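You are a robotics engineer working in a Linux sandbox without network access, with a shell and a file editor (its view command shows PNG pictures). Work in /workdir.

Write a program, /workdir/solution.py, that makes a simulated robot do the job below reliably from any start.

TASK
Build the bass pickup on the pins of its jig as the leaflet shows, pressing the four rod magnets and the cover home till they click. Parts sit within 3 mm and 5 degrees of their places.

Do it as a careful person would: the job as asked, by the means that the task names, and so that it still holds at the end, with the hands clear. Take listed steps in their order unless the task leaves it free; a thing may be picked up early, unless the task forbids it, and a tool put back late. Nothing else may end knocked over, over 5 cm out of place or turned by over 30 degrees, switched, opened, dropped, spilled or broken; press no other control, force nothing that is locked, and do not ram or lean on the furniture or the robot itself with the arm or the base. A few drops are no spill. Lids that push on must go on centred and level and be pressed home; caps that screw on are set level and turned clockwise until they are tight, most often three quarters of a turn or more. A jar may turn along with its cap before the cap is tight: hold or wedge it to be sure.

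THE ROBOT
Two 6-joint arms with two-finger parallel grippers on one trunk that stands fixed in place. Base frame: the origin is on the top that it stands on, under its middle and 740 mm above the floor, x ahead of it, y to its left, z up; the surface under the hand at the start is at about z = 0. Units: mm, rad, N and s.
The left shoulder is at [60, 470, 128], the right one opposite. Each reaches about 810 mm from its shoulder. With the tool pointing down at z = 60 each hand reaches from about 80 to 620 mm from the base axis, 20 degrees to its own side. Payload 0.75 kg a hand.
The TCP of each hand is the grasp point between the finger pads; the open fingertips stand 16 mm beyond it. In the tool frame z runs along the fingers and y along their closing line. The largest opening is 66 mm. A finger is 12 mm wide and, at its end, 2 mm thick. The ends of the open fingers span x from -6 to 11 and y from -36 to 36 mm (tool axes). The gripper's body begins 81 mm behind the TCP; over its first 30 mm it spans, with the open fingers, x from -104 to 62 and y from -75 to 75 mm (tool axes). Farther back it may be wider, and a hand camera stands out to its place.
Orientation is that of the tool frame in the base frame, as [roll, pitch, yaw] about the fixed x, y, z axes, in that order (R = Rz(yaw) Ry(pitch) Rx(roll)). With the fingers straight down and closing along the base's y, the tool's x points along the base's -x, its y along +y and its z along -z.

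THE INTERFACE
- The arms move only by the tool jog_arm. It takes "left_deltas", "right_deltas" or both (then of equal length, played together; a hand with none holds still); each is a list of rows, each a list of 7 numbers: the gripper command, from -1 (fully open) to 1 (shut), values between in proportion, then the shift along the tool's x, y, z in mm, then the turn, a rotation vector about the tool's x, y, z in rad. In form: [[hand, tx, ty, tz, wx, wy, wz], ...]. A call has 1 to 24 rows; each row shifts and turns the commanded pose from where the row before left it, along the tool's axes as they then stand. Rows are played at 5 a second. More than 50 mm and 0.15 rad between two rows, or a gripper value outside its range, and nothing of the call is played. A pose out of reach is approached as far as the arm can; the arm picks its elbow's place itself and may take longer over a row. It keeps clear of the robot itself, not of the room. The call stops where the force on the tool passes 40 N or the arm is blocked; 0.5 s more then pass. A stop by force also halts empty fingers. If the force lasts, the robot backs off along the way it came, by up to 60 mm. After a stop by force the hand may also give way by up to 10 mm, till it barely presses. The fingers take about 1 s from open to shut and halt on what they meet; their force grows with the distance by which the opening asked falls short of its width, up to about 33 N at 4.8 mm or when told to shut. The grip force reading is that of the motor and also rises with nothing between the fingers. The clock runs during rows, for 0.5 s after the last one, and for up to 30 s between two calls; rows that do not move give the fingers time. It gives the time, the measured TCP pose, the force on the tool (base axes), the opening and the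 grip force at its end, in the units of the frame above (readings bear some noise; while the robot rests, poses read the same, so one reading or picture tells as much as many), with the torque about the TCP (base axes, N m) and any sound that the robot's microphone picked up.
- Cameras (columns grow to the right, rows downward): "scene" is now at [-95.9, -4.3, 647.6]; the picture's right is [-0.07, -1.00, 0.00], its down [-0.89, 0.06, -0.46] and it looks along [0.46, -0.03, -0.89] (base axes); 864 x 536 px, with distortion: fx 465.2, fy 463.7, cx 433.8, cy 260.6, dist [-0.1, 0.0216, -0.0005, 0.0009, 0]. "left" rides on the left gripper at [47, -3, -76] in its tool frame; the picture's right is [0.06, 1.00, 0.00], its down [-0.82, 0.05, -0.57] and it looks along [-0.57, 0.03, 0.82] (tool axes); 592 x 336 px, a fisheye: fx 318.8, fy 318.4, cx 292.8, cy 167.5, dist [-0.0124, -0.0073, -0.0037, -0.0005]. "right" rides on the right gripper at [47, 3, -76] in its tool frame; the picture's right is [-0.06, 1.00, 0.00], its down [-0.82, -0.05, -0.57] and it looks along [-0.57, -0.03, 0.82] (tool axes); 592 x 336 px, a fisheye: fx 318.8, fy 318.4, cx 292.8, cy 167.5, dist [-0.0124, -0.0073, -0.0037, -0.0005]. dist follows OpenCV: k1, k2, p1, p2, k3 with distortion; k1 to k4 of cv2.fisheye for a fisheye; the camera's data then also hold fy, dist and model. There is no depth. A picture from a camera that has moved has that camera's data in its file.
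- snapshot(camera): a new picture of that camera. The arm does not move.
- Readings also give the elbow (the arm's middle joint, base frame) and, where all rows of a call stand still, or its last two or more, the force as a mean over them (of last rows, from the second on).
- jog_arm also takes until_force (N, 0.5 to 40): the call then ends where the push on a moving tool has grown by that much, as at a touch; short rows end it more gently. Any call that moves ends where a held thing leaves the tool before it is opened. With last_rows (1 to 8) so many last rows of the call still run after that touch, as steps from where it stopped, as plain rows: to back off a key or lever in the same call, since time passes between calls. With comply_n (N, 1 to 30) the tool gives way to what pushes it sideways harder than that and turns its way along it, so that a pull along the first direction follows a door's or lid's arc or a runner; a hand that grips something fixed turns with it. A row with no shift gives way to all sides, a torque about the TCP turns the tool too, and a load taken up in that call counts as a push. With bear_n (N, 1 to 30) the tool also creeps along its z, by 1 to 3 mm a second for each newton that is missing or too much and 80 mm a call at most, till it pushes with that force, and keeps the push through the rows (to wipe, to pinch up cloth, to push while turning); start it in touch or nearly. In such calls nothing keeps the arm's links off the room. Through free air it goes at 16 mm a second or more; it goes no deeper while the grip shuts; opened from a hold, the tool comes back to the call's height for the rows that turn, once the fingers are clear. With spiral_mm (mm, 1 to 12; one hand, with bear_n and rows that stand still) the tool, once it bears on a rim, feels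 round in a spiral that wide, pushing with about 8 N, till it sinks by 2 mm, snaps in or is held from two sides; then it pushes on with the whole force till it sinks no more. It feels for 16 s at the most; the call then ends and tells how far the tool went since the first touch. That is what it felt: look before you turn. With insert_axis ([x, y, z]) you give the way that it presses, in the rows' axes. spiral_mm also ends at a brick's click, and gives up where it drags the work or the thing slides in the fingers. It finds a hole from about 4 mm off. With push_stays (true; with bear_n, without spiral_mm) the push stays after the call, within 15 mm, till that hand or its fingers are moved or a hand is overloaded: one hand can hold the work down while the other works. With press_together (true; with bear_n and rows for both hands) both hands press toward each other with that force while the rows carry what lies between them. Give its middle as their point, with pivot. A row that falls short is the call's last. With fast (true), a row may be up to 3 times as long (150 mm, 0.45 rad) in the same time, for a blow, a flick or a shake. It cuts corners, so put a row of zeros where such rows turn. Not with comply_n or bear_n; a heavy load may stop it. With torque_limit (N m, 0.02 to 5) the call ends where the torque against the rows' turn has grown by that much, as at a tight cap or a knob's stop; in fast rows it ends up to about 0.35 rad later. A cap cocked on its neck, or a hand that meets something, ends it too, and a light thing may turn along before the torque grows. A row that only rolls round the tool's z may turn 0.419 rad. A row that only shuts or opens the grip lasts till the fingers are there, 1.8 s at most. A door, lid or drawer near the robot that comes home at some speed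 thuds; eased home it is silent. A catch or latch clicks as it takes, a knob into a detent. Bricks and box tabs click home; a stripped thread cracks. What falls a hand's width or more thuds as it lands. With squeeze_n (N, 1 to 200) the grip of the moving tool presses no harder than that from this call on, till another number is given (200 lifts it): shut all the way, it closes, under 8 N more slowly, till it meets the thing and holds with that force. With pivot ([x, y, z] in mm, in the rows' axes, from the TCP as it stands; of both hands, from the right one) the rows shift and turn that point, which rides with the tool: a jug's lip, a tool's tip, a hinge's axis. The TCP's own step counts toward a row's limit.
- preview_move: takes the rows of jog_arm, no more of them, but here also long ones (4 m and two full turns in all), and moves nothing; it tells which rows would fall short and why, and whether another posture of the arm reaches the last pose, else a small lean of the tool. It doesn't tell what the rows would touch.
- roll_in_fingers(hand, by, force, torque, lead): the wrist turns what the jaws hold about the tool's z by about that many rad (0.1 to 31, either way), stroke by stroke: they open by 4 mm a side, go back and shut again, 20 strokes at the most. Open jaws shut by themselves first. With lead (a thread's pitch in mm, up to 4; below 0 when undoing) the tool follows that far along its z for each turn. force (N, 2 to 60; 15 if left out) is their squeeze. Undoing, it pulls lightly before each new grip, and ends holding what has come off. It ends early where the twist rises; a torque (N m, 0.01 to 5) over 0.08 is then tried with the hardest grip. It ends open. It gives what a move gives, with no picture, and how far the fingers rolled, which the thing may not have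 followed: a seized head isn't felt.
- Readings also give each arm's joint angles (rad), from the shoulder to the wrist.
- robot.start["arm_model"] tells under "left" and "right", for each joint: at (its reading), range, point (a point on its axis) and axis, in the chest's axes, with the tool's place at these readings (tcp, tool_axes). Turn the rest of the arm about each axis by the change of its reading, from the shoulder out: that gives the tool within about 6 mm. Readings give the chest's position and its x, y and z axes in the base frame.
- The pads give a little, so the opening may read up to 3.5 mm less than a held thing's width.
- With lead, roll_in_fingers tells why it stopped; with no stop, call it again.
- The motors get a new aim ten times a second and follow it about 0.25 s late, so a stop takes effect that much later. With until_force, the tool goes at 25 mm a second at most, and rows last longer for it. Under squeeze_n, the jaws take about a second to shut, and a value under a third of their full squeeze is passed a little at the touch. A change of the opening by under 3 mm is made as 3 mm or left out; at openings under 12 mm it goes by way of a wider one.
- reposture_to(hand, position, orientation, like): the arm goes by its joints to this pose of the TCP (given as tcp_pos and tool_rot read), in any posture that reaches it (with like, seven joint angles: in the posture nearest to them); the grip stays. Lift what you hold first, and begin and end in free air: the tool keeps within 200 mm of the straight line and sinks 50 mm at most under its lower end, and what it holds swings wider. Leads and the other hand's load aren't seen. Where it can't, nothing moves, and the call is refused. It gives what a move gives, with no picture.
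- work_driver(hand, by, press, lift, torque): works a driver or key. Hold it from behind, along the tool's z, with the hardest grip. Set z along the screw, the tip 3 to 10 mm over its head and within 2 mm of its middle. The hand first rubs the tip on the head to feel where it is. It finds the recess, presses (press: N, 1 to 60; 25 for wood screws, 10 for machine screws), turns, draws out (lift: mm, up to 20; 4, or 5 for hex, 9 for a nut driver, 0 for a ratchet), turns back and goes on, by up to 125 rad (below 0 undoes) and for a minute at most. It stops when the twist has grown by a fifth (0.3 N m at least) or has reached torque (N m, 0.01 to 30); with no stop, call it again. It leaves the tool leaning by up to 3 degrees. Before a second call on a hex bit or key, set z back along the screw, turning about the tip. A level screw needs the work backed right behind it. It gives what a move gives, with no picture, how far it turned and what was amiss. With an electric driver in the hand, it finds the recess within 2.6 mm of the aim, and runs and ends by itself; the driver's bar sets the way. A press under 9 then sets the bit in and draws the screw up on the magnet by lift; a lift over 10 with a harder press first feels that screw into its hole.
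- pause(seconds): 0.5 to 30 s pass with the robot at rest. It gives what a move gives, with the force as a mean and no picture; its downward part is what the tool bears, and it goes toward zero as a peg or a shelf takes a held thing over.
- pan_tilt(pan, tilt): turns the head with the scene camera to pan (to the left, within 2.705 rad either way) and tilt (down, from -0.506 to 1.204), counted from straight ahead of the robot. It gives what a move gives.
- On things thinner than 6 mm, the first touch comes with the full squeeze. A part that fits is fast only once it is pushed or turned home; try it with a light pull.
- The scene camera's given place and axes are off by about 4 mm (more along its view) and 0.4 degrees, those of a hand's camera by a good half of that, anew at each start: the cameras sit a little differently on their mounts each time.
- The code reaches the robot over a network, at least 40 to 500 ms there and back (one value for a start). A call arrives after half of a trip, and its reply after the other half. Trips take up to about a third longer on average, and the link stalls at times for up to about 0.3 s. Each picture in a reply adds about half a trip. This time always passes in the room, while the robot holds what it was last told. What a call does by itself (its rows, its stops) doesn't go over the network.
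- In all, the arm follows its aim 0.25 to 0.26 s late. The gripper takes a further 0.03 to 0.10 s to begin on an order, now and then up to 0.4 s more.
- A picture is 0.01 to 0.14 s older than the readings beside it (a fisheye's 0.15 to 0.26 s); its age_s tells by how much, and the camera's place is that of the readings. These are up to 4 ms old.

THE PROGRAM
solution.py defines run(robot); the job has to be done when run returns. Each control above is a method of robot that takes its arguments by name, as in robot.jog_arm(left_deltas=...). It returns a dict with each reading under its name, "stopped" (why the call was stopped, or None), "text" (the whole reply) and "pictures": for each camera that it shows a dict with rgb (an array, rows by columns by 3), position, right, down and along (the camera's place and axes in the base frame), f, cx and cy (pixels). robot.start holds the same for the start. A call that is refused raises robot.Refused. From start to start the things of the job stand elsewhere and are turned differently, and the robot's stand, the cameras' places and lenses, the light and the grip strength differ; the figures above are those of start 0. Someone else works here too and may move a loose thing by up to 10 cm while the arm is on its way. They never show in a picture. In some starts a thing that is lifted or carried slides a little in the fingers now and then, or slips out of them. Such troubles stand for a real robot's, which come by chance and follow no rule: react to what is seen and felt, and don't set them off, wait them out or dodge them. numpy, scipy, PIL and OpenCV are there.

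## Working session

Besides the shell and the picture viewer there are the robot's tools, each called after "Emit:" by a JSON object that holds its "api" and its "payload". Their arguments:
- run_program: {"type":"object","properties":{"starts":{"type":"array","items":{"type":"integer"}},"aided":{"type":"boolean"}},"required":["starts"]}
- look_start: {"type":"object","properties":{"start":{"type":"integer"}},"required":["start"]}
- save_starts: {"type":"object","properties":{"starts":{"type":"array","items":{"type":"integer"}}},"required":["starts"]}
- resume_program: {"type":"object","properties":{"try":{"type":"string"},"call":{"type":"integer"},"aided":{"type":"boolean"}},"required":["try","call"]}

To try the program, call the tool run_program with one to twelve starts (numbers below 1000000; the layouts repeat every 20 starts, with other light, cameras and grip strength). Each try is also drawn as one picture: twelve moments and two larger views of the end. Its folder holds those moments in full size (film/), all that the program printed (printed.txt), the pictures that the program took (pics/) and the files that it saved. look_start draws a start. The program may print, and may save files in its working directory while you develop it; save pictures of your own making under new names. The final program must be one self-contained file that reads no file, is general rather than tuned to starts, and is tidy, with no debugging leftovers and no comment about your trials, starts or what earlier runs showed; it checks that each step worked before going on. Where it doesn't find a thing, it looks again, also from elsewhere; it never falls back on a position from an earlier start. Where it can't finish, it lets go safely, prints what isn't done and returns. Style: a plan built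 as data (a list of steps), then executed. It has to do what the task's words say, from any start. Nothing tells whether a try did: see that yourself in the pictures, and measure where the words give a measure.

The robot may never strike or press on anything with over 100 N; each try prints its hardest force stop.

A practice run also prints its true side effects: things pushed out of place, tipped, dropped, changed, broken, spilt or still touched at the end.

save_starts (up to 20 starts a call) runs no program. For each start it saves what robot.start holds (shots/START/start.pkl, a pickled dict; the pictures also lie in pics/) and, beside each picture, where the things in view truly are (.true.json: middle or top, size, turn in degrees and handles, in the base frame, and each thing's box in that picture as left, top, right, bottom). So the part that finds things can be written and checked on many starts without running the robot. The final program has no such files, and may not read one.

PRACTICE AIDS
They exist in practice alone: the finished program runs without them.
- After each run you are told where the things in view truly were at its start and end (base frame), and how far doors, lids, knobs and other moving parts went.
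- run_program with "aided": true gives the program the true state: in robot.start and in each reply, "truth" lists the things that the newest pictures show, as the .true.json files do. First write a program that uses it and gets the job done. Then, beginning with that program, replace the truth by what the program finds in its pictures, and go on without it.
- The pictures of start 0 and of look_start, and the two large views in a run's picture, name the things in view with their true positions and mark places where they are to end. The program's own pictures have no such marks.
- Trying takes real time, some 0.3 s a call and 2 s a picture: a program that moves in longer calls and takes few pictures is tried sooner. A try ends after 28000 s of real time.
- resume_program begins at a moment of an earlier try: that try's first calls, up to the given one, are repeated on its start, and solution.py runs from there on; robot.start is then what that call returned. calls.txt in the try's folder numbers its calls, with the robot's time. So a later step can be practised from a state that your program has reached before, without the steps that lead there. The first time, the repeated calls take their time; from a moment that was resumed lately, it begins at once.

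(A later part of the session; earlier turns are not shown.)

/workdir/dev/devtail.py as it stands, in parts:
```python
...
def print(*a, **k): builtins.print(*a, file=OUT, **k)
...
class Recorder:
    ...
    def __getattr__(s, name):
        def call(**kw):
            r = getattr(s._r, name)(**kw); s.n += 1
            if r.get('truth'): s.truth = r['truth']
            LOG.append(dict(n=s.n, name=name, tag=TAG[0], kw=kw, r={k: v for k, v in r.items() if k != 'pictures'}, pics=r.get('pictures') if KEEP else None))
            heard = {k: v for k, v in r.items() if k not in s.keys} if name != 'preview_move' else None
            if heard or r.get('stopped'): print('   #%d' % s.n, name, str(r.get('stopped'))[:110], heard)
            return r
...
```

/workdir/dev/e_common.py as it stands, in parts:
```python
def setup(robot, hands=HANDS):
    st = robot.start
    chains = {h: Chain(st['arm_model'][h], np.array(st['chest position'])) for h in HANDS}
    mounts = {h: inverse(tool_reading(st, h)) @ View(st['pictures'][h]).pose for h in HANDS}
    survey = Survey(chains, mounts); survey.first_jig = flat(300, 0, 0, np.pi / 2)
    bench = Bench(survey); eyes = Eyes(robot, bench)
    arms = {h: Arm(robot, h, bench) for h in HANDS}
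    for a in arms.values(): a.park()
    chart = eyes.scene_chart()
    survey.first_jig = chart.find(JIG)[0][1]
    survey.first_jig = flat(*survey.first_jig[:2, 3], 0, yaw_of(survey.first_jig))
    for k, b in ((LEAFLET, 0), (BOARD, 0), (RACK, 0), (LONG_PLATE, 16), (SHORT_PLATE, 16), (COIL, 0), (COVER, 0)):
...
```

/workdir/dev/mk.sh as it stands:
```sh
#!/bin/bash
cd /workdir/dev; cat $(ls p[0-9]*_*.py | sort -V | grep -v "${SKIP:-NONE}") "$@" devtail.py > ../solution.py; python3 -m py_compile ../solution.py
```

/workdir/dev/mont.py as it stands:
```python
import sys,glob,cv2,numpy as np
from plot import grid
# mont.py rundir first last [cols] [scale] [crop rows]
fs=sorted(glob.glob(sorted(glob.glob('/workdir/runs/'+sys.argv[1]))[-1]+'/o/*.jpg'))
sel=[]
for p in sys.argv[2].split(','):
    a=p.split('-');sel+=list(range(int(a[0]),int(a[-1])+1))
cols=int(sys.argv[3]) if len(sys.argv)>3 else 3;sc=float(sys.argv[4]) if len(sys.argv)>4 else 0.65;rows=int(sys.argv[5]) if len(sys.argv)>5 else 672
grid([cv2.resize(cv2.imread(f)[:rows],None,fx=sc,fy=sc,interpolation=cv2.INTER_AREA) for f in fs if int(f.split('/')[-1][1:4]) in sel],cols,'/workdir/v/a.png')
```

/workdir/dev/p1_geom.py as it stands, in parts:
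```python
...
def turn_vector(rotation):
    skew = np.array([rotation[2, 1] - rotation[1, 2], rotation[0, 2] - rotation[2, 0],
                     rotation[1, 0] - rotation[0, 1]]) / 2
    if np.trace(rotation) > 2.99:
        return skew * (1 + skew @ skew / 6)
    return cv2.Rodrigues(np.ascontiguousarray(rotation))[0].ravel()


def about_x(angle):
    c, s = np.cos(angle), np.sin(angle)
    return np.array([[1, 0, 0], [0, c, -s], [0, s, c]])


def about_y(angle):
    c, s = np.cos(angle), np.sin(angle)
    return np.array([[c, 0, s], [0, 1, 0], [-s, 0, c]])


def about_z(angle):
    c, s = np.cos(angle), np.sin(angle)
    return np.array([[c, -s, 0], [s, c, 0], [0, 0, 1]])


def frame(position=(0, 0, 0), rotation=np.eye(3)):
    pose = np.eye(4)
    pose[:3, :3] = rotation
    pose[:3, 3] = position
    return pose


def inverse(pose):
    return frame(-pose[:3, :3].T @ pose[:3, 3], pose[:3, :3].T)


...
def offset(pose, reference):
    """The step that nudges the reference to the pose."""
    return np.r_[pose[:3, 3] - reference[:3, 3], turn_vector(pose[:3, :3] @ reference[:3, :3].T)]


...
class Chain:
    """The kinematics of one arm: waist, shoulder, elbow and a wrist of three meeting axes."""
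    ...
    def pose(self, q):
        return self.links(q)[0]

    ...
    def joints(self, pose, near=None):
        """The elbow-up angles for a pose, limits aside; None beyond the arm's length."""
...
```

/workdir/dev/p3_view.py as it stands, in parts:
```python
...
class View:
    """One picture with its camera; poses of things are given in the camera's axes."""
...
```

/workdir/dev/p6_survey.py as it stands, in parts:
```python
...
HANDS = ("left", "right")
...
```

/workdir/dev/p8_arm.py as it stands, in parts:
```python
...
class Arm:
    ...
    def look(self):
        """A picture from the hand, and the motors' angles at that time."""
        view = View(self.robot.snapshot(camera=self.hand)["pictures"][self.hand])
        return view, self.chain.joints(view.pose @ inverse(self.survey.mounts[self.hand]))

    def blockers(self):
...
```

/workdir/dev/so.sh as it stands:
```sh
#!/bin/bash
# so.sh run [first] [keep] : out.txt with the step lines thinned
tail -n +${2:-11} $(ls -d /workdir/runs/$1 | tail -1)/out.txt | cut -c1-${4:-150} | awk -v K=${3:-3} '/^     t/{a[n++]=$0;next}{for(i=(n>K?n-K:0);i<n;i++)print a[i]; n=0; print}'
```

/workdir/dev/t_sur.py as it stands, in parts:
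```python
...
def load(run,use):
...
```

Emit:
{"api": "run_program", "payload": {"starts": [102,118,110], "aided": true}}

```text
start 102: the program ran to its end; ended at 449 s after 337 calls; force stops 0; side effects: none; picture: runs/026_start102/film.png
truly, at the start (base frame, mm): long bobbin plate middle [306.0, 349.0, 17.0], turned -116.0 degrees; copper coil middle [464.0, 75.0, 6.0], turned -161.0 degrees; short bobbin plate middle [378.0, 314.0, 17.0], turned -116.0 degrees; rod magnet middle [173.0, 76.0, 5.0], turned 43.0 degrees; rod magnet middle [197.0, -41.0, 5.0], turned 16.0 degrees; rod magnet middle [209.0, 74.0, 5.0], turned -26.0 degrees; rod magnet middle [283.0, 64.0, 5.0], turned 39.0 degrees; oval pickup cover middle [406.0, -77.0, 8.0], turned 40.0 degrees; ribbed parts board middle [342.0, 332.0, 8.0], turned -116.0 degrees; magnet rack middle [300.0, -140.0, 7.0], turned -90.0 degrees
truly, at the end (base frame, mm): long bobbin plate middle [370.0, 80.0, 31.0], turned -90.0 degrees; copper coil middle [464.0, 75.0, 6.0], turned -161.0 degrees; short bobbin plate middle [378.0, 314.0, 17.0], turned -116.0 degrees; rod magnet middle [370.0, 71.0, 40.0], turned -106.0 degrees; rod magnet middle [370.0, 90.0, 40.0], turned -102.0 degrees; rod magnet middle [209.0, 74.0, 5.0], turned -26.0 degrees; rod magnet middle [370.0, 109.0, 40.0], turned -137.0 degrees; oval pickup cover middle [406.0, -77.0, 8.0], turned 40.0 degrees; ribbed parts board middle [342.0, 332.0, 8.0], turned -116.0 degrees; magnet rack middle [300.0, -140.0, 7.0], turned -90.0 degrees

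start 118: the program ran to its end; ended at 388 s after 298 calls; force stops 0; side effects: none; picture: runs/026_start118/film.png
truly, at the start (base frame, mm): long bobbin plate middle [231.0, 178.0, 17.0], turned -77.0 degrees; copper coil middle [392.0, -301.0, 6.0], turned 19.0 degrees; short bobbin plate middle [309.0, 195.0, 17.0], turned -77.0 degrees; rod magnet middle [167.0, -288.0, 5.0], turned 17.0 degrees; rod magnet middle [379.0, -204.0, 5.0], turned 147.0 degrees; rod magnet middle [442.0, -249.0, 5.0], turned -87.0 degrees; rod magnet middle [210.0, -76.0, 5.0], turned 118.0 degrees; oval pickup cover middle [254.0, -360.0, 8.0], turned -4.0 degrees; ribbed parts board middle [270.0, 186.0, 8.0], turned -77.0 degrees; magnet rack middle [250.0, -240.0, 7.0], turned -90.0 degrees; leaflet middle [592.0, -9.0, 133.0], turned -89.0 degrees
truly, at the end (base frame, mm): long bobbin plate middle [320.0, -20.0, 31.0], turned 90.0 degrees; copper coil middle [392.0, -301.0, 6.0], turned 19.0 degrees; short bobbin plate middle [309.0, 195.0, 17.0], turned -77.0 degrees; rod magnet middle [167.0, -288.0, 5.0], turned 17.0 degrees; rod magnet middle [320.0, -10.0, 40.0], turned -106.0 degrees; rod magnet middle [320.0, 9.0, 40.0], turned -106.0 degrees; rod magnet middle [320.0, -29.0, 40.0], turned -135.0 degrees; oval pickup cover middle [254.0, -360.0, 8.0], turned -4.0 degrees; magnet rack middle [250.0, -240.0, 7.0], turned -90.0 degrees; ribbed parts board middle [270.0, 186.0, 8.0], turned -77.0 degrees

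start 110: the program ran to its end; ended at 434 s after 342 calls; force stops 0; side effects: none; picture: runs/026_start110/film.png
truly, at the start (base frame, mm): long bobbin plate middle [165.0, 255.0, 17.0], turned -53.0 degrees; copper coil middle [151.0, 64.0, 6.0], turned -46.0 degrees; short bobbin plate middle [229.0, 303.0, 17.0], turned -53.0 degrees; rod magnet middle [371.0, -154.0, 5.0], turned -16.0 degrees; rod magnet middle [104.0, -276.0, 5.0], turned -172.0 degrees; rod magnet middle [163.0, -84.0, 5.0], turned 40.0 degrees; rod magnet middle [277.0, -311.0, 5.0], turned 29.0 degrees; oval pickup cover middle [286.0, -128.0, 8.0], turned 91.0 degrees; leaflet middle [529.0, 111.0, 133.0], turned -91.0 degrees; magnet rack middle [200.0, -190.0, 7.0], turned -90.0 degrees; ribbed parts board middle [197.0, 279.0, 8.0], turned -53.0 degrees
truly, at the end (base frame, mm): long bobbin plate middle [270.0, 30.0, 31.0], turned -90.0 degrees; copper coil middle [151.0, 64.0, 6.0], turned -46.0 degrees; short bobbin plate middle [229.0, 303.0, 17.0], turned -53.0 degrees; rod magnet middle [270.0, 59.0, 40.0], turned -105.0 degrees; rod magnet middle [104.0, -276.0, 5.0], turned -172.0 degrees; rod magnet middle [270.0, 21.0, 40.0], turned -106.0 degrees; rod magnet middle [270.0, 40.0, 40.0], turned -135.0 degrees; oval pickup cover middle [286.0, -128.0, 8.0], turned 91.0 degrees; ribbed parts board middle [197.0, 279.0, 8.0], turned -53.0 degrees; magnet rack middle [200.0, -190.0, 7.0], turned -90.0 degrees
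```

```bash
cd /workdir/dev; ./so.sh '026*102' 11 0 330 | grep -v sight | sed -e 's/ jig \[.*slid/ slid/' 
```

```text
long plate left heading 245 lean 0 along 0 dir 180 cost 0.30
 at grasp True 4 [-0.1  -0.14  0.18  0.33  0.98 -0.26] [ 1.8 -2.  -0.9]
 opening 30.8 32.1
 load True [ 4.01 -0.48 12.42] [ 0.75 -0.48  0.56 -0.01 -0.26 -0.03] 30.8
  look True True rel [ 0.53  1.34 39.5   0.06  0.11  0.01] slid [ 0.15 -0.   -0.09  0.12]
  look True True rel [-0.74 -1.88 15.71  0.05  0.23  0.02] slid [-0.03 -0.01 -0.03  0.1 ]
 touch (0, 2) True 8 [ 6.69 -5.83 10.24]
  look True True rel [-0.64 -0.9   8.28  0.09  0.02  0.11] slid [-0.03  0.   -0.14 -0.58]
   #77 jog_arm None {'the left tool went since the first touch': [1.0, -0.2, -1.0]}
   spiral 17.9 s [0.74 0.11 9.21] 6.496400186928264
  look True True rel [-1.28  0.36  0.72 -0.36 -0.14 -0.22] slid [ 0.11 -0.01 -0.95 -0.05]
  look True True rel [ 1.54 -0.51 12.7  -0.32  0.52 -0.17] slid [-0.04  0.03 -0.08  0.16]
 touch (-2, 0) True 6 [ 7.69 -8.45  5.02]
  look True True rel [ 2.09  0.11  9.2   0.15 -0.06 -0.08] slid [ 0.01 -0.   -0.05  0.24]
   #89 jog_arm stopped in row 2 (left hand): it sank and bears again, or is held from two sides; the commanded pose is now th {'the left tool went since the first touch': [0.2, 3.9, -8.2], 'stopped in row 2 (left hand)': 'it sank and bears again, or is held from two sides; the commanded pose is now the measured one'}
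   spiral 7.6 s [ 2.21 -2.38  8.29] 5.552478209305634
  look True True rel [-1.6   0.17  1.2   0.89 -0.21 -0.31] slid [ 0.09 -0.03 -0.37  1.53]
  look True True rel [-1.22  1.59 18.62  0.08 -0.26 -0.45] slid [ 0.02  0.02 -0.01 -0.01]
 touch (2, -2) True 16 [ 5.37 -4.89  6.63]
  look True True rel [-1.77  2.51  9.18 -0.46 -0.09 -0.59] slid [-0.08 -0.   -0.08 -0.25]
   #111 jog_arm stopped in row 2 (left hand): it sank and bears again, or is held from two sides; the commanded pose is now th {'the left tool went since the first touch': [-3.3, 0.3, -8.0], 'stopped in row 2 (left hand)': 'it sank and bears again, or is held from two sides; the commanded pose is now the measured one'}
   spiral 7.2 s [ 3.73 -2.92  8.37] 5.629754372442841
  look True True rel [-2.14 -0.51  1.27  0.37 -0.26 -0.14] slid [ 0.03 -0.   -0.08  0.72]
  look True True rel [ 1.67 -0.13 16.93  0.12 -0.19 -0.52] slid [-0.03 -0.01 -0.05  0.03]
 touch (0, 0) True 12 [-10.81  13.68   6.4 ]
  look True True rel [ 0.38  0.89  8.66 -0.22  0.08 -0.38] slid [-0.03 -0.02 -0.05 -0.07]
   #129 jog_arm stopped in row 2 (left hand): it sank and bears again, or is held from two sides; the commanded pose is now th {'the left tool went since the first touch': [-1.8, 1.8, -7.8], 'stopped in row 2 (left hand)': 'it sank and bears again, or is held from two sides; the commanded pose is now the measured one'}
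   spiral 8.1 s [-0.48  3.07  9.29] 6.554386282868941
  look True True rel [-2.15 -0.66  1.41  0.16 -0.14 -0.21] slid [ 0.1   0.02 -0.07 -0.26]
 placed True [ 0.4   0.16  0.09 -0.    0.02 -0.21]
magnet right heading 128 lean -35 along -4 dir 180 cost 1.04
 at grasp True 9 [-0.13  0.11  1.97  1.02 -0.39  0.34] [3.28 1.94 5.87]
 opening 8.1 32.1
 load True [ 5.82 -0.03 15.99] [ 1.11 -0.03 -0.11  0.    0.63  0.  ] 8.1
  look True True rel [ 0.3   0.41 36.95 -0.16 -0.05  0.21] slid [-0.    0.04 -0.14  0.4 ]
  look True True rel [ 2.21  0.31 10.46 -0.13  0.07 -0.14] slid [ 0.11 -0.09 -0.23 -0.11]
 touch (np.float64(-2.5), np.float64(0.0)) True 21 [4.07 4.07 4.63]
  look True True rel [ 2.69  0.35  4.08 -0.31  1.07 -0.29] slid [ 0.19  0.06 -0.15  0.62]
   #186 jog_arm stopped in row 2 (right hand): it sank and bears again, or is held from two sides; the commanded pose is now t {'the right tool went since the first touch': [0.7, 3.6, -2.3], 'heard': 'snap', 'stopped in row 2 (right hand)': 'it sank and bears again, or is held from two sides; the commanded pose is now the measur
   spiral 6.4 s [0.65 0.05 8.44] 5.930063165382482
  look True True rel [-2.17  0.93  2.51  0.35  0.7  -0.84] slid [ 0.28 -0.03 -0.24 -0.74]
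 placed True [0.28 0.21 0.36 0.42 0.35 0.  ]
no plan magnet
magnet right heading 105 lean -40 along -4 dir 180 cost 1.16
 at grasp True 13 [-2.32  1.22  1.38  1.26 -0.25  0.06] [ 1.86 -3.23 10.42]
 opening 8.1 31.9
 load True [ 5.55 -0.07 15.45] [ 0.68 -0.07  0.59  0.01 -0.14  0.01] 8.1
  look True True rel [-0.14  1.03 39.86 -0.14  0.51  0.18] slid [ 0.04  0.02 -0.    0.26]
  look True True rel [-2.02 -0.31  7.11 -0.36 -0.25 -0.02] slid [-0.04 -0.02  0.07  0.09]
   #241 jog_arm None {'heard': 'snap'}
 touch (np.float64(2.5), np.float64(0.0)) True 23 [ 1.53 -6.38  6.1 ]
  look True True rel [-1.32  1.41  2.53 -0.06 -0.11 -0.34] slid [ 0.04  0.01 -0.09 -0.14]
 placed True [0.02 0.19 0.01 0.25 0.14 0.02]
magnet right heading 128 lean -40 along -4 dir 180 cost 1.13
 at grasp True 10 [0.4  0.51 1.28 0.83 0.34 0.29] [3.83 5.19 6.22]
 opening 8.1 31.1
 load True [ 4.15 -0.06 16.85] [ 0.97 -0.06 -0.05  0.01 -0.11  0.01] 8.1
  look True True rel [-0.42  0.45 35.07 -0.34  0.21 -0.05] slid [-0.13 -0.02  0.19  0.4 ]
  look True True rel [-0.56  2.8   9.98  0.04 -0.1  -0.28] slid [-0.06  0.01  0.14  0.05]
 touch (np.float64(0.0), np.float64(-2.5)) True 49 [1.84 1.05 5.43]
  look True True rel [-1.19  3.69  2.6   0.06  0.28 -0.01] slid [-0.14 -0.03  0.18 -0.11]
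   #331 jog_arm stopped in row 2 (right hand): it sank and bears again, or is held from two sides; the commanded pose is now t {'the right tool went since the first touch': [-3.0, 1.4, -2.9], 'heard': 'snap', 'stopped in row 2 (right hand)': 'it sank and bears again, or is held from two sides; the commanded pose is now the measu
   spiral 9.8 s [1.29 1.46 8.64] 5.984279927914054
  look True True rel [-2.25  1.61 -0.61 -0.04 -0.3  -1.32] slid [ 0.13 -0.01  0.15 -0.52]
 placed True [ 0.03  0.07  0.05 -0.04  0.15 -0.01]
```

```bash
cd /workdir/dev; cat > t22.py <<'EOF'
import sys,glob,pickle,numpy as np
exec(open('/workdir/dev/p1_geom.py').read()); exec(open('/workdir/dev/p2_shapes.py').read()); exec(open('/workdir/dev/p3_view.py').read())
np.set_printoptions(precision=2, suppress=True, linewidth=200)
D=pickle.load(open(sorted(glob.glob('/workdir/runs/'+sys.argv[1]))[-1]+'/log.pkl','rb'));st=D['start']
def tool_reading(reply, hand):
    roll, pitch, yaw = reply[hand + "_tool_rot"]
    return frame(reply[hand + "_tcp_pos"], about_z(yaw) @ about_y(pitch) @ about_x(roll))
mounts = {h: inverse(tool_reading(st, h)) @ View(st['pictures'][h]).pose for h in ('left','right')}
last=None
for e in D['log']:
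    if e['name']=='snapshot' and e['kw']['camera']!='scene' and e['tag']=='seat':
        h=e['kw']['camera'];p=View(e['pics'][h]).pose@inverse(mounts[h])
        print(e['n'],offset(p,tool_reading(last,h))*[1,1,1,57,57,57],e['pics'][h].get('age_s'))
    elif 'left_tcp_pos' in e['r']: last=e['r']
EOF
python3 t22.py '026*102'; ls /workdir/runs/026_start102/o | head -40 | tr '\n' ' '
```

```text
64 [ 0.41 -0.33 -0.04  0.03  0.1  -0.05] 0.225
67 [ 0.22 -0.62  0.08  0.01  0.12 -0.08] 0.199
76 [ 0.49 -0.45 -0.02 -0.05  0.17 -0.09] 0.216
78 [ 0.19 -0.73  0.47 -0.06  0.05  0.04] 0.224
81 [ 0.22 -0.4   0.18 -0.1   0.08  0.08] 0.22
88 [-0.03 -0.54  0.15 -0.04  0.09 -0.05] 0.221
90 [ 0.26 -0.68  0.15 -0.01  0.14  0.02] 0.214
93 [ 0.49 -0.5  -0.18 -0.02  0.11 -0.01] 0.211
110 [ 0.36 -0.74 -0.07 -0.03  0.05 -0.02] 0.226
112 [ 0.23 -0.82 -0.11  0.04  0.06 -0.08] 0.223
115 [ 0.44 -0.5   0.16 -0.01  0.08  0.02] 0.206
128 [ 0.41 -0.17  0.17  0.    0.08 -0.  ] 0.23
130 [ 0.35 -0.72 -0.18 -0.04  0.05  0.04] 0.197
160 [-1.39 -1.17 -1.64 -0.01  0.02 -0.04] 0.187
163 [-1.51 -1.19 -1.81  0.04  0.02 -0.  ] 0.194
185 [-1.85 -1.   -1.51 -0.01 -0.01 -0.09] 0.199
187 [-1.27 -1.52 -1.97  0.08  0.04  0.06] 0.199
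220 [-1.42 -1.28 -1.48  0.01  0.02  0.02] 0.188
223 [-1.54 -1.37 -1.47 -0.03  0.   -0.04] 0.205
247 [-1.41 -1.33 -1.7   0.04  0.05  0.01] 0.193
277 [-1.36 -1.12 -1.56  0.07  0.03 -0.03] 0.188
280 [-1.25 -1.06 -1.45  0.03  0.02  0.05] 0.181
330 [-1.49 -1.46 -1.57  0.04  0.02 -0.06] 0.191
332 [-1.64 -1.08 -1.6   0.08  0.03  0.01] 0.182
o001_cal.jpg o002_cal.jpg o003_cal.jpg o004_cal.jpg o005_cal.jpg o006_cal.jpg o007_cal.jpg o008_cal.jpg o009_pick.jpg o010_pick.jpg o011_pick.jpg o012_held.jpg o013_seat.jpg o014_seat.jpg o015_seat.jpg o016_seat.jpg o017_seat.jpg o018_seat.jpg o019_seat.jpg o020_seat.jpg o021_seat.jpg o022_seat.jpg o023_seat.jpg o024_seat.jpg o025_seat.jpg o026_check.jpg o027_pick.jpg o028_pick.jpg o029_pick.jpg o030_held.jpg o031_seat.jpg o032_seat.jpg o033_seat.jpg o034_seat.jpg o035_check.jpg o036_pick.jpg o037_pick.jpg o038_pick.jpg o039_held.jpg o040_seat.jpg 
```

```bash
cd /workdir/dev; cat > t22.py <<'EOF'
import sys,glob,pickle,numpy as np
exec(open('/workdir/dev/p1_geom.py').read()); exec(open('/workdir/dev/p2_shapes.py').read()); exec(open('/workdir/dev/p3_view.py').read())
np.set_printoptions(precision=2, suppress=True, linewidth=200)
def tool_reading(reply, hand):
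    roll, pitch, yaw = reply[hand + "_tool_rot"]
    return frame(reply[hand + "_tcp_pos"], about_z(yaw) @ about_y(pitch) @ about_x(roll))
for run in sys.argv[1:]:
  for f in sorted(glob.glob('/workdir/runs/'+run)):
    D=pickle.load(open(f+'/log.pkl','rb'));st=D['start']
    mounts = {h: inverse(tool_reading(st, h)) @ View(st['pictures'][h]).pose for h in ('left','right')}
    last=None;R={'left':[],'right':[]}
    for e in D['log']:
        if e['name']=='snapshot' and e['kw']['camera']!='scene':
            h=e['kw']['camera'];m=inverse(tool_reading(last,h))@View(e['pics'][h]).pose
            R[h].append(offset(m,mounts[h])*[1,1,1,57,57,57])
        elif 'left_tcp_pos' in e['r']: last=e['r']
    for h in R:
        if R[h]: print(f[-12:],h,len(R[h]),'start',mounts[h][:3,3],'later',np.mean(R[h],0),'sd',np.std(R[h],0))
print(st['pictures']['left'].keys())
print({k:v for k,v in st['pictures']['left'].items() if k!='rgb'})
print([{k:v for k,v in e['pics']['left'].items() if k!='rgb'} for e in D['log'] if e['name']=='snapshot' and 'left' in e['pics']][:1])
EOF
python3 t22.py '026*' '025*'
```

```text
026_start102 left 22 start [ 46.94  -3.5  -76.69] later [-0.45  0.54 -0.07  0.09 -0.02  0.02] sd [0.46 0.28 0.2  0.04 0.04 0.04]
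026_start102 right 30 start [ 48.34   2.79 -75.12] later [-1.71 -0.12  0.13  0.01 -0.03  0.01] sd [0.52 1.37 0.37 0.05 0.07 0.03]
026_start110 left 21 start [ 46.57  -3.01 -77.05] later [ 0.37  0.57  0.38  0.06 -0.01 -0.09] sd [0.33 0.3  0.19 0.04 0.04 0.04]
026_start110 right 31 start [ 46.52   1.53 -75.  ] later [ 0.31  1.5  -0.97  0.03 -0.05  0.01] sd [1.44 0.48 0.35 0.04 0.04 0.03]
026_start118 left 21 start [ 47.44  -2.67 -76.6 ] later [-0.42 -0.03  0.18 -0.06 -0.05  0.04] sd [0.24 0.28 0.2  0.03 0.04 0.03]
026_start118 right 30 start [ 47.28   3.89 -75.11] later [ 0.06 -1.27  0.1   0.01 -0.02  0.02] sd [0.38 0.61 0.44 0.05 0.03 0.03]
025_start102 left 13 start [ 46.94  -3.5  -76.69] later [-0.33  0.62 -0.    0.09 -0.02  0.02] sd [0.63 0.23 0.3  0.04 0.04 0.03]
025_start102 right 9 start [ 48.34   2.79 -75.12] later [-1.61  0.59  0.21  0.01 -0.04 -0.  ] sd [0.68 1.06 0.53 0.03 0.03 0.04]
025_start118 left 13 start [ 47.44  -2.67 -76.6 ] later [-0.4  -0.08  0.18 -0.04 -0.06  0.04] sd [0.33 0.32 0.35 0.03 0.05 0.03]
025_start118 right 38 start [ 47.28   3.89 -75.11] later [ 0.06 -1.26  0.18  0.   -0.01  0.03] sd [0.31 0.54 0.42 0.05 0.04 0.04]
dict_keys(['position', 'right', 'down', 'along', 'f', 'cx', 'cy', 'fy', 'dist', 'model', 'age_s', 'rgb'])
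{'position': array([323.4, 192. , 300.9]), 'right': array([-0.06,  1.  ,  0.01]), 'down': array([0.82, 0.05, 0.57]), 'along': array([ 0.57,  0.04, -0.82]), 'f': 318.8, 'cx': 292.8, 'cy': 167.5, 'fy': 318.4, 'dist': array([-0.01, -0.01, -0.  , -0.  ]), 'model': 'fisheye', 'age_s': 0.207}
[{'position': array([291.5,  31.9, 184.2]), 'right': array([0.83, 0.55, 0.01]), 'down': array([ 0.45, -0.69,  0.57]), 'along': array([ 0.32, -0.47, -0.82]), 'f': 318.8, 'cx': 292.8, 'cy': 167.5, 'fy': 318.4, 'dist': array([-0.01, -0.01, -0.  , -0.  ]), 'model': 'fisheye', 'age_s': 0.203}]
```

```bash
cd /workdir/dev; cat > t23.py <<'EOF'
import sys,glob,pickle,numpy as np
exec(open('/workdir/dev/p1_geom.py').read()); exec(open('/workdir/dev/p2_shapes.py').read()); exec(open('/workdir/dev/p3_view.py').read())
np.set_printoptions(precision=2, suppress=True, linewidth=200)
def tool_reading(reply, hand):
    roll, pitch, yaw = reply[hand + "_tool_rot"]
    return frame(reply[hand + "_tcp_pos"], about_z(yaw) @ about_y(pitch) @ about_x(roll))
for run in sys.argv[1:]:
  for f in sorted(glob.glob('/workdir/runs/'+run)):
    D=pickle.load(open(f+'/log.pkl','rb'));st=D['start']
    for h in ('left','right'):
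        last=None;P=[(tool_reading(st,h),View(st['pictures'][h]).pose)]
        ch=Chain(st['arm_model'][h], np.array(st['chest position']));T=[]
        for e in D['log']:
            if e['name']=='snapshot' and e['kw']['camera']==h: P.append((tool_reading(last,h),View(e['pics'][h]).pose))
            elif 'left_tcp_pos' in e['r']:
                last=e['r']
                if e['name']=='jog_arm' and h+'_deltas' in e['kw']: T.append((ch.pose(np.array(last[h+'_joint angles'])[Chain.JOINTS]),tool_reading(last,h)))
        for nm,S in (('cam',P),('tcp',T)):
            A=np.vstack([np.c_[t[:3,:3],np.eye(3)] for t,c in S]);y=np.concatenate([c[:3,3]-t[:3,3] for t,c in S])
            x=np.linalg.lstsq(A,y,rcond=None)[0];r=(y-A@x).reshape(-1,3)
            M=S[0][0][:3,:3].T@S[0][1][:3,:3]
            y2=np.concatenate([turn_vector(c[:3,:3]@(t[:3,:3]@M).T) for t,c in S]);x2=np.linalg.lstsq(A,y2,rcond=None)[0];r2=(y2-A@x2).reshape(-1,3)
            print(f[-12:],h,nm,len(S),'tool',x[:3],'base',x[3:],'res',r.std(0),'| rot mrad',x2*1000,r2.std(0)*1000)
EOF
python3 t23.py '026*'
```

```text
026_start102 left cam 23 tool [ 47.05  -2.86 -75.76] base [-0.04 -0.64  1.08] res [0.15 0.15 0.15] | rot mrad [ 1.02 -0.88  0.56  0.62  0.67  0.15] [0.52 0.61 0.78]
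026_start102 left tcp 79 tool [-0.24 -0.05  0.23] base [0.02 0.13 0.14] res [0.27 0.26 0.33] | rot mrad [ 0.86  1.49  1.54 -0.01 -0.3  -0.59] [1.1  0.97 1.13]
026_start102 right cam 31 tool [ 46.97   2.81 -75.66] base [-1.47 -0.06 -0.79] res [0.15 0.17 0.17] | rot mrad [ 0.11 -0.47 -0.85  0.91  0.96 -0.69] [0.6  0.46 0.85]
026_start102 right tcp 177 tool [-0.03 -0.01 -0.07] base [ 0.01 -0.05 -0.  ] res [0.37 0.24 0.45] | rot mrad [ 0.49 -0.23  0.11 -0.11  0.12 -0.16] [1.03 0.99 1.08]
026_start110 left cam 22 tool [ 47.    -2.82 -75.46] base [ 0.44 -0.01  1.26] res [0.19 0.17 0.19] | rot mrad [ 0.67 -0.3  -0.28  0.02  0.4   1.31] [0.69 0.51 0.76]
026_start110 left tcp 82 tool [-0.12 -0.04 -0.02] base [-0.06 -0.06  0.11] res [0.3  0.25 0.32] | rot mrad [ 0.22  0.17 -0.61  0.38  0.01 -0.57] [1.04 0.84 1.08]
026_start110 right cam 32 tool [ 46.99   2.86 -75.74] base [ 0.29 -1.32 -0.8 ] res [0.14 0.16 0.14] | rot mrad [ 0.52 -0.91 -0.01  0.24  0.46  0.13] [0.58 0.43 0.69]
026_start110 right tcp 151 tool [-0.09 -0.01  0.19] base [ 0.03 -0.21  0.3 ] res [0.3  0.26 0.35] | rot mrad [ 0.22 -0.54 -0.86  0.07  0.09 -0.37] [0.93 0.92 1.13]
026_start118 left cam 22 tool [ 46.97  -2.82 -75.74] base [-0.33 -0.04  0.7 ] res [0.14 0.16 0.17] | rot mrad [-1.03 -1.13  1.04 -0.58  0.23  0.35] [0.55 0.55 0.6 ]
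026_start118 left tcp 87 tool [0.01 0.01 0.18] base [0.12 0.16 0.06] res [0.3  0.24 0.3 ] | rot mrad [ 0.11 -1.92 -0.34  0.13  0.22 -0.4 ] [0.93 0.89 1.13]
026_start118 right cam 31 tool [ 47.01   2.85 -75.69] base [-0.23  0.96 -0.54] res [0.14 0.14 0.19] | rot mrad [ 0.02 -0.25  0.84 -0.13  0.19  0.76] [0.59 0.48 0.81]
026_start118 right tcp 104 tool [-0.13  0.02  0.02] base [0.2  0.17 0.01] res [0.32 0.22 0.34] | rot mrad [ 0.51  0.13 -1.63  0.25 -0.29  0.18] [0.94 0.99 1.11]
```

```bash
cd /workdir/dev; python3 - <<'EOF'
s=open('p8_arm.py').read()
s=s.replace("""        return view, self.chain.joints(view.pose @ inverse(self.survey.mounts[self.hand]))
""","""        return view, self.chain.joints(self.read)
""")
open('p8_arm.py','w').write(s)
s=open('e_common.py').read()
s=s.replace("mounts = {h: inverse(tool_reading(st, h)) @ View(st['pictures'][h]).pose for h in HANDS}","mounts = {h: frame((47, y, -75.7), (inverse(tool_reading(st, h)) @ View(st['pictures'][h]).pose)[:3, :3]) for h, y in zip(HANDS, (-2.83, 2.83))}")
open('e_common.py','w').write(s)
s=open('devtail.py').read()
s=s.replace("str(r.get('stopped'))[:110], heard)","str(r.get('stopped'))[:70].replace('stopped in row ', ''), {k[-24:]: v for k, v in (heard or {}).items() if not k.startswith('stopped in')})")
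open('devtail.py','w').write(s)
EOF
./mk.sh e_common.py e_spi.py
```

```text
(no output)
```

Emit:
{"api": "run_program", "payload": {"starts": [102,118,110], "aided": true}}

```text
start 102: the program ran to its end; ended at 180 s after 125 calls; force stops 0; side effects: none; picture: runs/027_start102/film.png
truly, at the start (base frame, mm): long bobbin plate middle [306.0, 349.0, 17.0], turned -116.0 degrees; copper coil middle [464.0, 75.0, 6.0], turned -161.0 degrees; short bobbin plate middle [378.0, 314.0, 17.0], turned -116.0 degrees; rod magnet middle [173.0, 76.0, 5.0], turned 43.0 degrees; rod magnet middle [197.0, -41.0, 5.0], turned 16.0 degrees; rod magnet middle [209.0, 74.0, 5.0], turned -26.0 degrees; rod magnet middle [283.0, 64.0, 5.0], turned 39.0 degrees; oval pickup cover middle [406.0, -77.0, 8.0], turned 40.0 degrees; ribbed parts board middle [342.0, 332.0, 8.0], turned -116.0 degrees; magnet rack middle [300.0, -140.0, 7.0], turned -90.0 degrees
truly, at the end (base frame, mm): long bobbin plate middle [368.0, 66.0, 36.0], turned -91.0 degrees; copper coil middle [464.0, 75.0, 6.0], turned -161.0 degrees; short bobbin plate middle [378.0, 314.0, 17.0], turned -116.0 degrees; rod magnet middle [173.0, 76.0, 5.0], turned 43.0 degrees; rod magnet middle [197.0, -41.0, 5.0], turned 16.0 degrees; rod magnet middle [209.0, 74.0, 5.0], turned -26.0 degrees; rod magnet middle [283.0, 64.0, 5.0], turned 39.0 degrees; oval pickup cover middle [406.0, -77.0, 8.0], turned 40.0 degrees; magnet rack middle [300.0, -140.0, 7.0], turned -90.0 degrees; leaflet middle [644.0, 51.0, 133.0], turned -86.0 degrees; ribbed parts board middle [342.0, 332.0, 8.0], turned -116.0 degrees
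EXC ValueError('matmul: Input operand 0 does not have enough dimensions (has 0, gufunc core with signature (n?,k),(k,m?)->(n?,m?) requires 1)')

start 118: the program ran to its end; ended at 430 s after 321 calls; force stops 0; side effects: none; picture: runs/027_start118/film.png
truly, at the start (base frame, mm): long bobbin plate middle [231.0, 178.0, 17.0], turned -77.0 degrees; copper coil middle [392.0, -301.0, 6.0], turned 19.0 degrees; short bobbin plate middle [309.0, 195.0, 17.0], turned -77.0 degrees; rod magnet middle [167.0, -288.0, 5.0], turned 17.0 degrees; rod magnet middle [379.0, -204.0, 5.0], turned 147.0 degrees; rod magnet middle [442.0, -249.0, 5.0], turned -87.0 degrees; rod magnet middle [210.0, -76.0, 5.0], turned 118.0 degrees; oval pickup cover middle [254.0, -360.0, 8.0], turned -4.0 degrees; ribbed parts board middle [270.0, 186.0, 8.0], turned -77.0 degrees; magnet rack middle [250.0, -240.0, 7.0], turned -90.0 degrees; leaflet middle [592.0, -9.0, 133.0], turned -89.0 degrees
truly, at the end (base frame, mm): long bobbin plate middle [320.0, -20.0, 31.0], turned 90.0 degrees; copper coil middle [392.0, -301.0, 6.0], turned 19.0 degrees; short bobbin plate middle [309.0, 195.0, 17.0], turned -77.0 degrees; rod magnet middle [167.0, -288.0, 5.0], turned 17.0 degrees; rod magnet middle [320.0, -10.0, 40.0], turned -105.0 degrees; rod magnet middle [320.0, 9.0, 40.0], turned -105.0 degrees; rod magnet middle [320.0, -29.0, 40.0], turned -135.0 degrees; oval pickup cover middle [254.0, -360.0, 8.0], turned -4.0 degrees; magnet rack middle [250.0, -240.0, 7.0], turned -90.0 degrees; ribbed parts board middle [270.0, 186.0, 8.0], turned -77.0 degrees

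start 110: the program ran to its end; ended at 354 s after 282 calls; force stops 0; side effects: none; picture: runs/027_start110/film.png
truly, at the start (base frame, mm): long bobbin plate middle [165.0, 255.0, 17.0], turned -53.0 degrees; copper coil middle [151.0, 64.0, 6.0], turned -46.0 degrees; short bobbin plate middle [229.0, 303.0, 17.0], turned -53.0 degrees; rod magnet middle [371.0, -154.0, 5.0], turned -16.0 degrees; rod magnet middle [104.0, -276.0, 5.0], turned -172.0 degrees; rod magnet middle [163.0, -84.0, 5.0], turned 40.0 degrees; rod magnet middle [277.0, -311.0, 5.0], turned 29.0 degrees; oval pickup cover middle [286.0, -128.0, 8.0], turned 91.0 degrees; leaflet middle [529.0, 111.0, 133.0], turned -91.0 degrees; magnet rack middle [200.0, -190.0, 7.0], turned -90.0 degrees; ribbed parts board middle [197.0, 279.0, 8.0], turned -53.0 degrees
truly, at the end (base frame, mm): long bobbin plate middle [270.0, 30.0, 31.0], turned -90.0 degrees; copper coil middle [151.0, 64.0, 6.0], turned -46.0 degrees; short bobbin plate middle [229.0, 303.0, 17.0], turned -53.0 degrees; rod magnet middle [271.0, 59.0, 41.0], turned -98.0 degrees; rod magnet middle [104.0, -276.0, 5.0], turned -172.0 degrees; rod magnet middle [270.0, 21.0, 40.0], turned -106.0 degrees; rod magnet middle [267.0, 50.0, 42.0], turned -133.0 degrees; oval pickup cover middle [286.0, -128.0, 8.0], turned 91.0 degrees; ribbed parts board middle [197.0, 279.0, 8.0], turned -53.0 degrees; magnet rack middle [200.0, -190.0, 7.0], turned -90.0 degrees
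```

```bash
cd /workdir/dev; for s in 102 110; do ./so.sh "027*$s" 5 0 200 | grep -v -e sight -e cal -e opening -e 'at grasp' -e '^ load' | sed -e 's/np.float64//g' -e 's/look True True//' | head -58; done
```

```text
[ 0.6   0.74 -0.55 -5.87 -2.31 -2.04  0.29 -2.77 -2.96  0.01 -0.09 -0.02] [385.98  86.21   0.  ]
[-0.06 -0.32 -0.04 -2.02  0.6   4.3  -1.26 -0.33  0.46  0.06  0.13  0.23] [375.34  77.3    0.05]
long plate left heading 245 lean 0 along 0 dir 180 cost 0.31
   rel [-0.83 -3.26 38.38 -0.13  0.32 -0.1 ] jig [ 2.93 -0.08 -0.44  0.    0.    0.03] slid [ 0.1   0.02 -0.03  0.05]
   rel [-0.29 -1.32 15.16  0.02  0.31  0.04] jig [ 2.55 -0.05 -0.55  0.02 -0.   -0.01] slid [-0.07 -0.02 -0.05  0.18]
 touch (0, 2) True 14 [ 3.63 -3.59  7.7 ]
   rel [ 0.92 -0.86  5.58 -0.17 -3.9  -0.04] jig [ 2.45  0.02 -0.37  0.03 -0.   -0.02] slid [ 0.01  0.01 -0.94 -4.4 ]
   #85 jog_arm None {'nt since the first touch': [-3.5, 5.3, -1.1]}
   spiral 16.9 s [ 0.91 -0.2   9.31] 6.559168076909554
   rel [-3.82 -4.87  5.25 -0.19 -3.8  -1.08] jig [ 3.04 -0.02 -0.45  0.02 -0.   -0.03] slid [-0.01  0.02 -0.66  0.51]
   rel [ 1.8   1.39 15.9   0.    0.    0.01] jig [ 2.57 -0.08  0.01  0.01 -0.    0.01] slid [ 0.06 -0.02 -0.05  0.01]
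 touch (-2, 0) True 17 [ 5.71 -6.99  9.37]
   rel [ 4.26  1.54  5.84  0.74 -4.06 -0.34] jig [ 2.61 -0.07 -0.29  0.01 -0.   -0.  ] slid [-0.04 -0.01 -0.64 -2.74]
   #108 jog_arm 2 (left hand): it sank and bears again, or is held from {'nt since the first touch': [-4.4, -3.6, -4.8]}
   spiral 9.7 s [0.36 0.4  8.85] 6.142072274797446
   rel [ 8.32 -2.77  0.82  1.36  0.72 -0.15] jig [ 2.75  0.06 -0.21  0.03 -0.   -0.  ] slid [0.08 0.01 0.33 5.19]
  look False True rel [-1.86  2.88 20.07 -0.03 -0.1   0.03] jig [ 2.35 -0.08 -0.82  0.   -0.    0.03] slid [0. 0. 0. 0.]
 touch (2, -2) True 0 [-0.2  0.1  4.8]
   rel [-1.4   3.02 17.63  0.13 12.92  0.82] jig [ 2.33 -0.37 -0.29 -0.   -0.    0.02] slid [-0.75  0.14  1.9  13.01]
   #114 jog_arm 2 (left hand): it sank and bears again, or is held from {'nt since the first touch': [0.0, 0.4, -12.0]}
   spiral 4.2 s [ 2.5  -1.63  6.24] 3.5134836173959263
  look False False rel [-1.72  3.42  2.58  0.31 12.81  0.88] jig [ 2.33 -0.37 -0.29 -0.   -0.    0.02] slid [0. 0. 0. 0.]
   rel [  0.38  -0.74  20.39  -0.13 -14.19  -0.28] jig [ 1.87 -0.05 -2.97  0.02 -0.   -0.02] slid [ -0.5   -0.15  -2.06 -14.09]
 touch (0, 0) True 1 [ 1.39 -0.36  5.73]
   rel [  1.21  -1.04  15.44  -0.08 -14.75  -0.35] jig [ 2.14 -0.06 -2.53  0.02 -0.   -0.02] slid [ 0.04 -0.01 -0.06 -0.42]
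   #121 jog_arm 2 (left hand): it sank and bears again, or is held from {'nt since the first touch': [-0.4, -1.5, -7.9]}
   spiral 3.2 s [ 1.92 -0.87  7.14] 4.306067272737552
   rel [ 3.58 -1.65  5.61  0.05 -4.47 -1.02] jig [ 2.11 -0.06 -2.39  0.03 -0.   -0.03] slid [ 0.07 -0.05  0.81 10.65]
  File "solution.py", line 1322, in run
    try: _run(robot)
         ~~~~^^^^^^^
  File "solution.py", line 1256, in run
    view, q = arm.look(); jig = eyes.jig_nearby(arm, view, q); t = Thing(kind, jig @ seat, spread_of([1, 1, 0.2], [0.1, 0.1, 1]))
                                                                               ~~~~^~~~~~
ValueError: matmul: Input operand 0 does not have enough dimensions (has 0, gufunc core with signature (n?,k),(k,m?)->(n?,m?) requires 1)

[-0.24 -0.28  0.37  0.37  0.58 -1.36 -1.77  0.98 -4.62  0.01  0.02  0.09] [266.84  29.98  -0.01]
[ 0.25  0.16 -0.31 -0.97  2.29  0.42  1.63  0.27  0.88 -0.13  0.08  0.04] [265.    28.72   0.05]
long plate left heading 307 lean 0 along 0 dir 180 cost 0.30
   rel [ 0.22 -0.47 39.41 -0.25  0.06  0.11] jig [-0.33  0.01  0.27 -0.   -0.    0.04] slid [ 0.08 -0.04 -0.24  0.2 ]
   rel [ 0.34 -1.38 17.28  0.13  0.09 -0.03] jig [-0.37  0.31 -0.06  0.01 -0.01 -0.02] slid [-0.06 -0.01 -0.05  0.09]
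 touch (0, 2) True 8 [ 4.37 -7.89  8.78]
   rel [ 0.73 -1.54  8.31 -0.08 -0.55 -0.43] jig [-0.2  -0.16  0.2  -0.01 -0.02 -0.02] slid [-0.18  0.12  0.36 -0.83]
   #99 jog_arm 2 (left hand): it sank and bears again, or is held from {'nt since the first touch': [1.0, 0.6, -7.8]}
   spiral 3.6 s [ 2.19 -3.23  8.15] 5.39850448061692
   rel [ 0.3  -0.37  0.55  0.13 -0.37 -0.11] jig [-0.15  0.06  0.31 -0.01 -0.02  0.02] slid [ 0.09 -0.02 -0.08  0.46]
   rel [ 1.75  0.19 18.88  0.25  0.13  0.42] jig [-0.22  0.05 -0.28  0.   -0.01 -0.01] slid [ 0.12 -0.08 -0.35  0.33]
 touch (-2, 0) True 7 [ 2.5  -3.81  4.81]
   rel [ 2.62  0.53  8.93 -0.    0.23  0.41] jig [-0.02 -0.32 -0.03 -0.02 -0.    0.  ] slid [-0.21  0.08  0.27 -0.31]
   #112 jog_arm 2 (left hand): it sank and bears again, or is held from {'nt since the first touch': [-0.1, 2.7, -8.3]}
   spiral 9.1 s [ 0.26 -0.87  8.7 ] 5.955006994300354
   rel [-0.05  0.38  0.5  -0.05 -0.35 -0.15] jig [-0.55 -0.29  0.18 -0.   -0.01 -0.02] slid [ 0.02  0.01 -0.3  -0.39]
   rel [-2.73  2.06 18.7   0.11  0.24  0.22] jig [-0.22 -0.22 -0.12 -0.01 -0.01 -0.02] slid [ 0.22 -0.06 -0.3   0.3 ]
 touch (2, -2) True 7 [ 2.01 -5.57 10.52]
   rel [-0.2   2.77  8.44  0.11 -0.29  0.18] jig [-0.22  0.05  0.08  0.   -0.   -0.02] slid [-0.3   0.08  0.27 -0.64]
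   #125 jog_arm 2 (left hand): it sank and bears again, or is held from {'nt since the first touch': [-3.0, 0.2, -8.3]}
   spiral 8.7 s [ 1.05 -1.51  8.9 ] 6.147197180302129
   rel [-0.66 -0.01  0.65  0.81 -0.53 -0.71] jig [-0.21 -0.43  0.26 -0.02 -0.03 -0.03] slid [ 0.1  -0.02 -0.45  0.37]
   rel [-0.04 -0.57 18.94  0.04  0.33 -0.15] jig [-0.27  0.01  0.05  0.   -0.01 -0.02] slid [ 0.16 -0.08 -0.44  0.38]
 touch (0, 0) True 8 [0.45 1.69 6.  ]
   rel [ 0.43  0.57  7.84 -0.18  0.07 -0.37] jig [-0.15 -0.35  0.14 -0.01 -0.01  0.02] slid [-0.18  0.08  0.27 -0.56]
   #139 jog_arm 2 (left hand): it sank and bears again, or is held from {'nt since the first touch': [-0.2, 0.3, -7.0]}
   spiral 6.0 s [-0.6   1.59  9.17] 6.432160081698857
   rel [ 0.06  0.34  0.63 -0.26 -0.43 -0.21] jig [-0.34 -0.29  0.31 -0.01 -0.02 -0.01] slid [ 0.04 -0.    0.05 -0.39]
 placed True [-0.66 -0.35  0.12 -0.    0.02 -0.12]
magnet right heading 75 lean -50 along -4 dir 180 cost 1.65
   rel [-0.92  0.52 38.43  0.17 -0.14 -0.2 ] jig [ 0.16 -0.45  0.6  -0.01  0.06  0.09] slid [ 0.36 -0.    0.41  0.07]
   rel [2.8  0.32 9.47 0.13 0.01 0.01] jig [ 0.05 -0.36  0.26 -0.    0.1   0.16] slid [-0.05 -0.02  0.11  0.09]
   #190 jog_arm None {'heard': 'snap'}
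 touch ((-2.5), (0.0)) True 16 [ 7.95 18.02  6.71]
   rel [ 0.22 -0.34  0.14 -0.01  1.6  -0.56] jig [-0.73 -0.71  0.8   0.1  -0.03 -0.01] slid [ 0.31  0.02 -0.08 -0.16]
 placed True [ 0.1   0.14  0.33 -0.1   0.05 -0.01]
magnet right heading 120 lean -50 along -4 dir 180 cost 1.24
   rel [-0.4   0.92 39.9  -0.18  0.1  -0.09] jig [-0.32  0.14 -0.24  0.05 -0.05 -0.03] slid [0.03 0.01 0.06 0.18]
   rel [-3.55 -0.52  9.2  -0.3   0.19  0.05] jig [-0.26 -0.45  0.33 -0.01 -0.1  -0.1 ] slid [-0.1  -0.01  0.15  0.03]
 touch ((2.5), (0.0)) True 8 [1.89 0.02 8.33]
   rel [-3.89  0.16  2.43 -0.09  0.78 -0.21] jig [-0.23  0.29  0.39 -0.06  0.09  0.03] slid [-0.05 -0.01  0.06 -0.1 ]
   #234 jog_arm None {'nt since the first touch': [-5.5, 8.0, -1.3], 'heard': 'pop'}
   spiral 9.6 s [ 0.17 -1.64  8.71] 5.697243676221083
   rel [-12.32  -4.94   1.6   -0.16   0.13  -0.35] jig [-0.18 -0.3   0.1  -0.09 -0.11 -0.11] slid [ 0.23 -0.05 -0.05 -0.54]
 placed True [-3.33  0.04 -0.59 -0.17 -2.4  -0.01]
magnet right heading 128 lean -40 along -4 dir 180 cost 1.43
   rel [-0.99  0.68 39.38 -0.12  0.44 -0.04] jig [-0.36 -0.43  0.47 -0.08 -0.13 -0.09] slid [-0.06 -0.06  0.14  0.38]
   rel [-0.55  2.88  9.71 -0.37  0.01 -0.33] jig [-0.43 -0.88 -0.14 -0.01 -0.18 -0.07] slid [-0.1   0.    0.22  0.22]
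 touch ((0.0), (-2.5)) True 6 [-0.68 -2.96  5.8 ]
   rel [ 0.24  2.4   2.72 -0.39  0.25 -0.15] jig [-0.2  -0.43 -0.06 -0.03 -0.21 -0.14] slid [-0.14  0.01  0.12 -0.4 ]
   #276 jog_arm 2 (right hand): it sank and bears again, or is held fro {'nt since the first touch': [-1.9, 0.8, -2.6], 'heard': 'snap'}
   spiral 5.7 s [ 0.58 -1.02  8.54] 5.259110016232954
   rel [-0.71  0.03  0.09 -0.1   0.22 -0.65] jig [0.02 0.34 0.1  0.01 0.19 0.14] slid [ 0.2   0.03  0.1  -0.18]
 placed True [ 0.17 -0.01  0.22 -0.06 -0.03  0.  ]
no plan magnet
```

```bash
cd /workdir/dev; ls ../runs | sed 's/_start.*//' | uniq -c | tr '\n' ' '; echo; cat e_views.py; python3 mont.py '027*102' 1-4 4 0.5
```

```text
      1 002       1 003       1 004       1 005       1 006       1 007       2 008       3 009      10 010      10 011       1 012       1 013       1 014       1 015       1 016       2 017       2 018       1 019       1 020       1 021       1 022       1 023       2 024       2 025       3 026       3 027 
def run_(robot):
    R=A(robot,'right');L=A(robot,'left')
    L.park();R.park();print(robot.pan_tilt(pan=0,tilt=1.05)['head pan, tilt']);R.snap('scene','scene')
    tr=LOG[-1]['truth'];T={t['name']:t for t in tr}
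    jig={-95.9:(376,-64),-102.2:(314,29),-97.2:(274,35),-103.8:(325,-28),-98.1:(361,-68)}
    J=np.array(jig[round(robot.start['pictures']['scene']['position'][0],1)],float)
    def views(a,tag,xy,z,vs):
        for yaw,lean,d in vs:
            Rm=tool_axes(yaw*DEG,lean*DEG)
            tip=np.r_[xy,z]-Rm@np.array([-0.45*d,0,d])
            tip[2]=max(tip[2],z+25+0.5*abs(lean))
            if a.go(frame(tip-Rm[:,2]*16,Rm),tag): a.snap(tag)
    def over(a,xy):
        a.go(shifted(a.cmd,[0,0,max(0,110-a.cmd[2,3])]),'up',0)
        az=np.arctan2(*(xy-a.k.shoulder[:2])[::-1]);far=norm(xy-a.k.shoulder[:2])>520
        return a.go(frame(np.r_[xy,120],tool_axes(az,-0.4 if far else 0)),'over',0)
    for a,s in((R,1),(L,-1)):
        over(a,np.array([230,-s*200.]))
        for g in(-1,-0.5,0,0.4,0.72,1,-1):
            a.g=g;a.play([a.cmd]*7);a.snap('finger')
        if over(a,J):
            views(a,'jig',J,30,[(s*y,l,d) for y,l,d in[(0,0,70),(45,0,50),(90,0,50),(90,-25,50),(135,0,50),(-20,20,50),(-60,20,50),(-90,20,40),(-90,45,40),(-60,45,40),(-120,40,40),(-90,0,60),(30,-25,50),(90,-38,40)]])
        names=['copper coil','oval pickup cover','magnet rack'] if s>0 else ['long bobbin plate','short bobbin plate']
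        for t in [T[n] for n in names]+[t for t in tr if t['name']=='rod magnet' and t['centre'][0]<400 and s>0][:2]:
            xy=np.array(t['centre'][:2])
            if not over(a,xy): continue
            az=np.arctan2(*(xy-a.k.shoulder[:2])[::-1])/DEG
            y=az+wrap(t['yaw']-az+(90 if t['name']=='rod magnet' else 0),180)
            views(a,t['name'],xy,15,[(y,0,60),(y,0,25),(y,-30,30),(y+60,0,30),(y-90,15,30),(y+180*np.sign(az-y),30,30)])
        over(a,np.array([230,-s*300.]));a.park()
```

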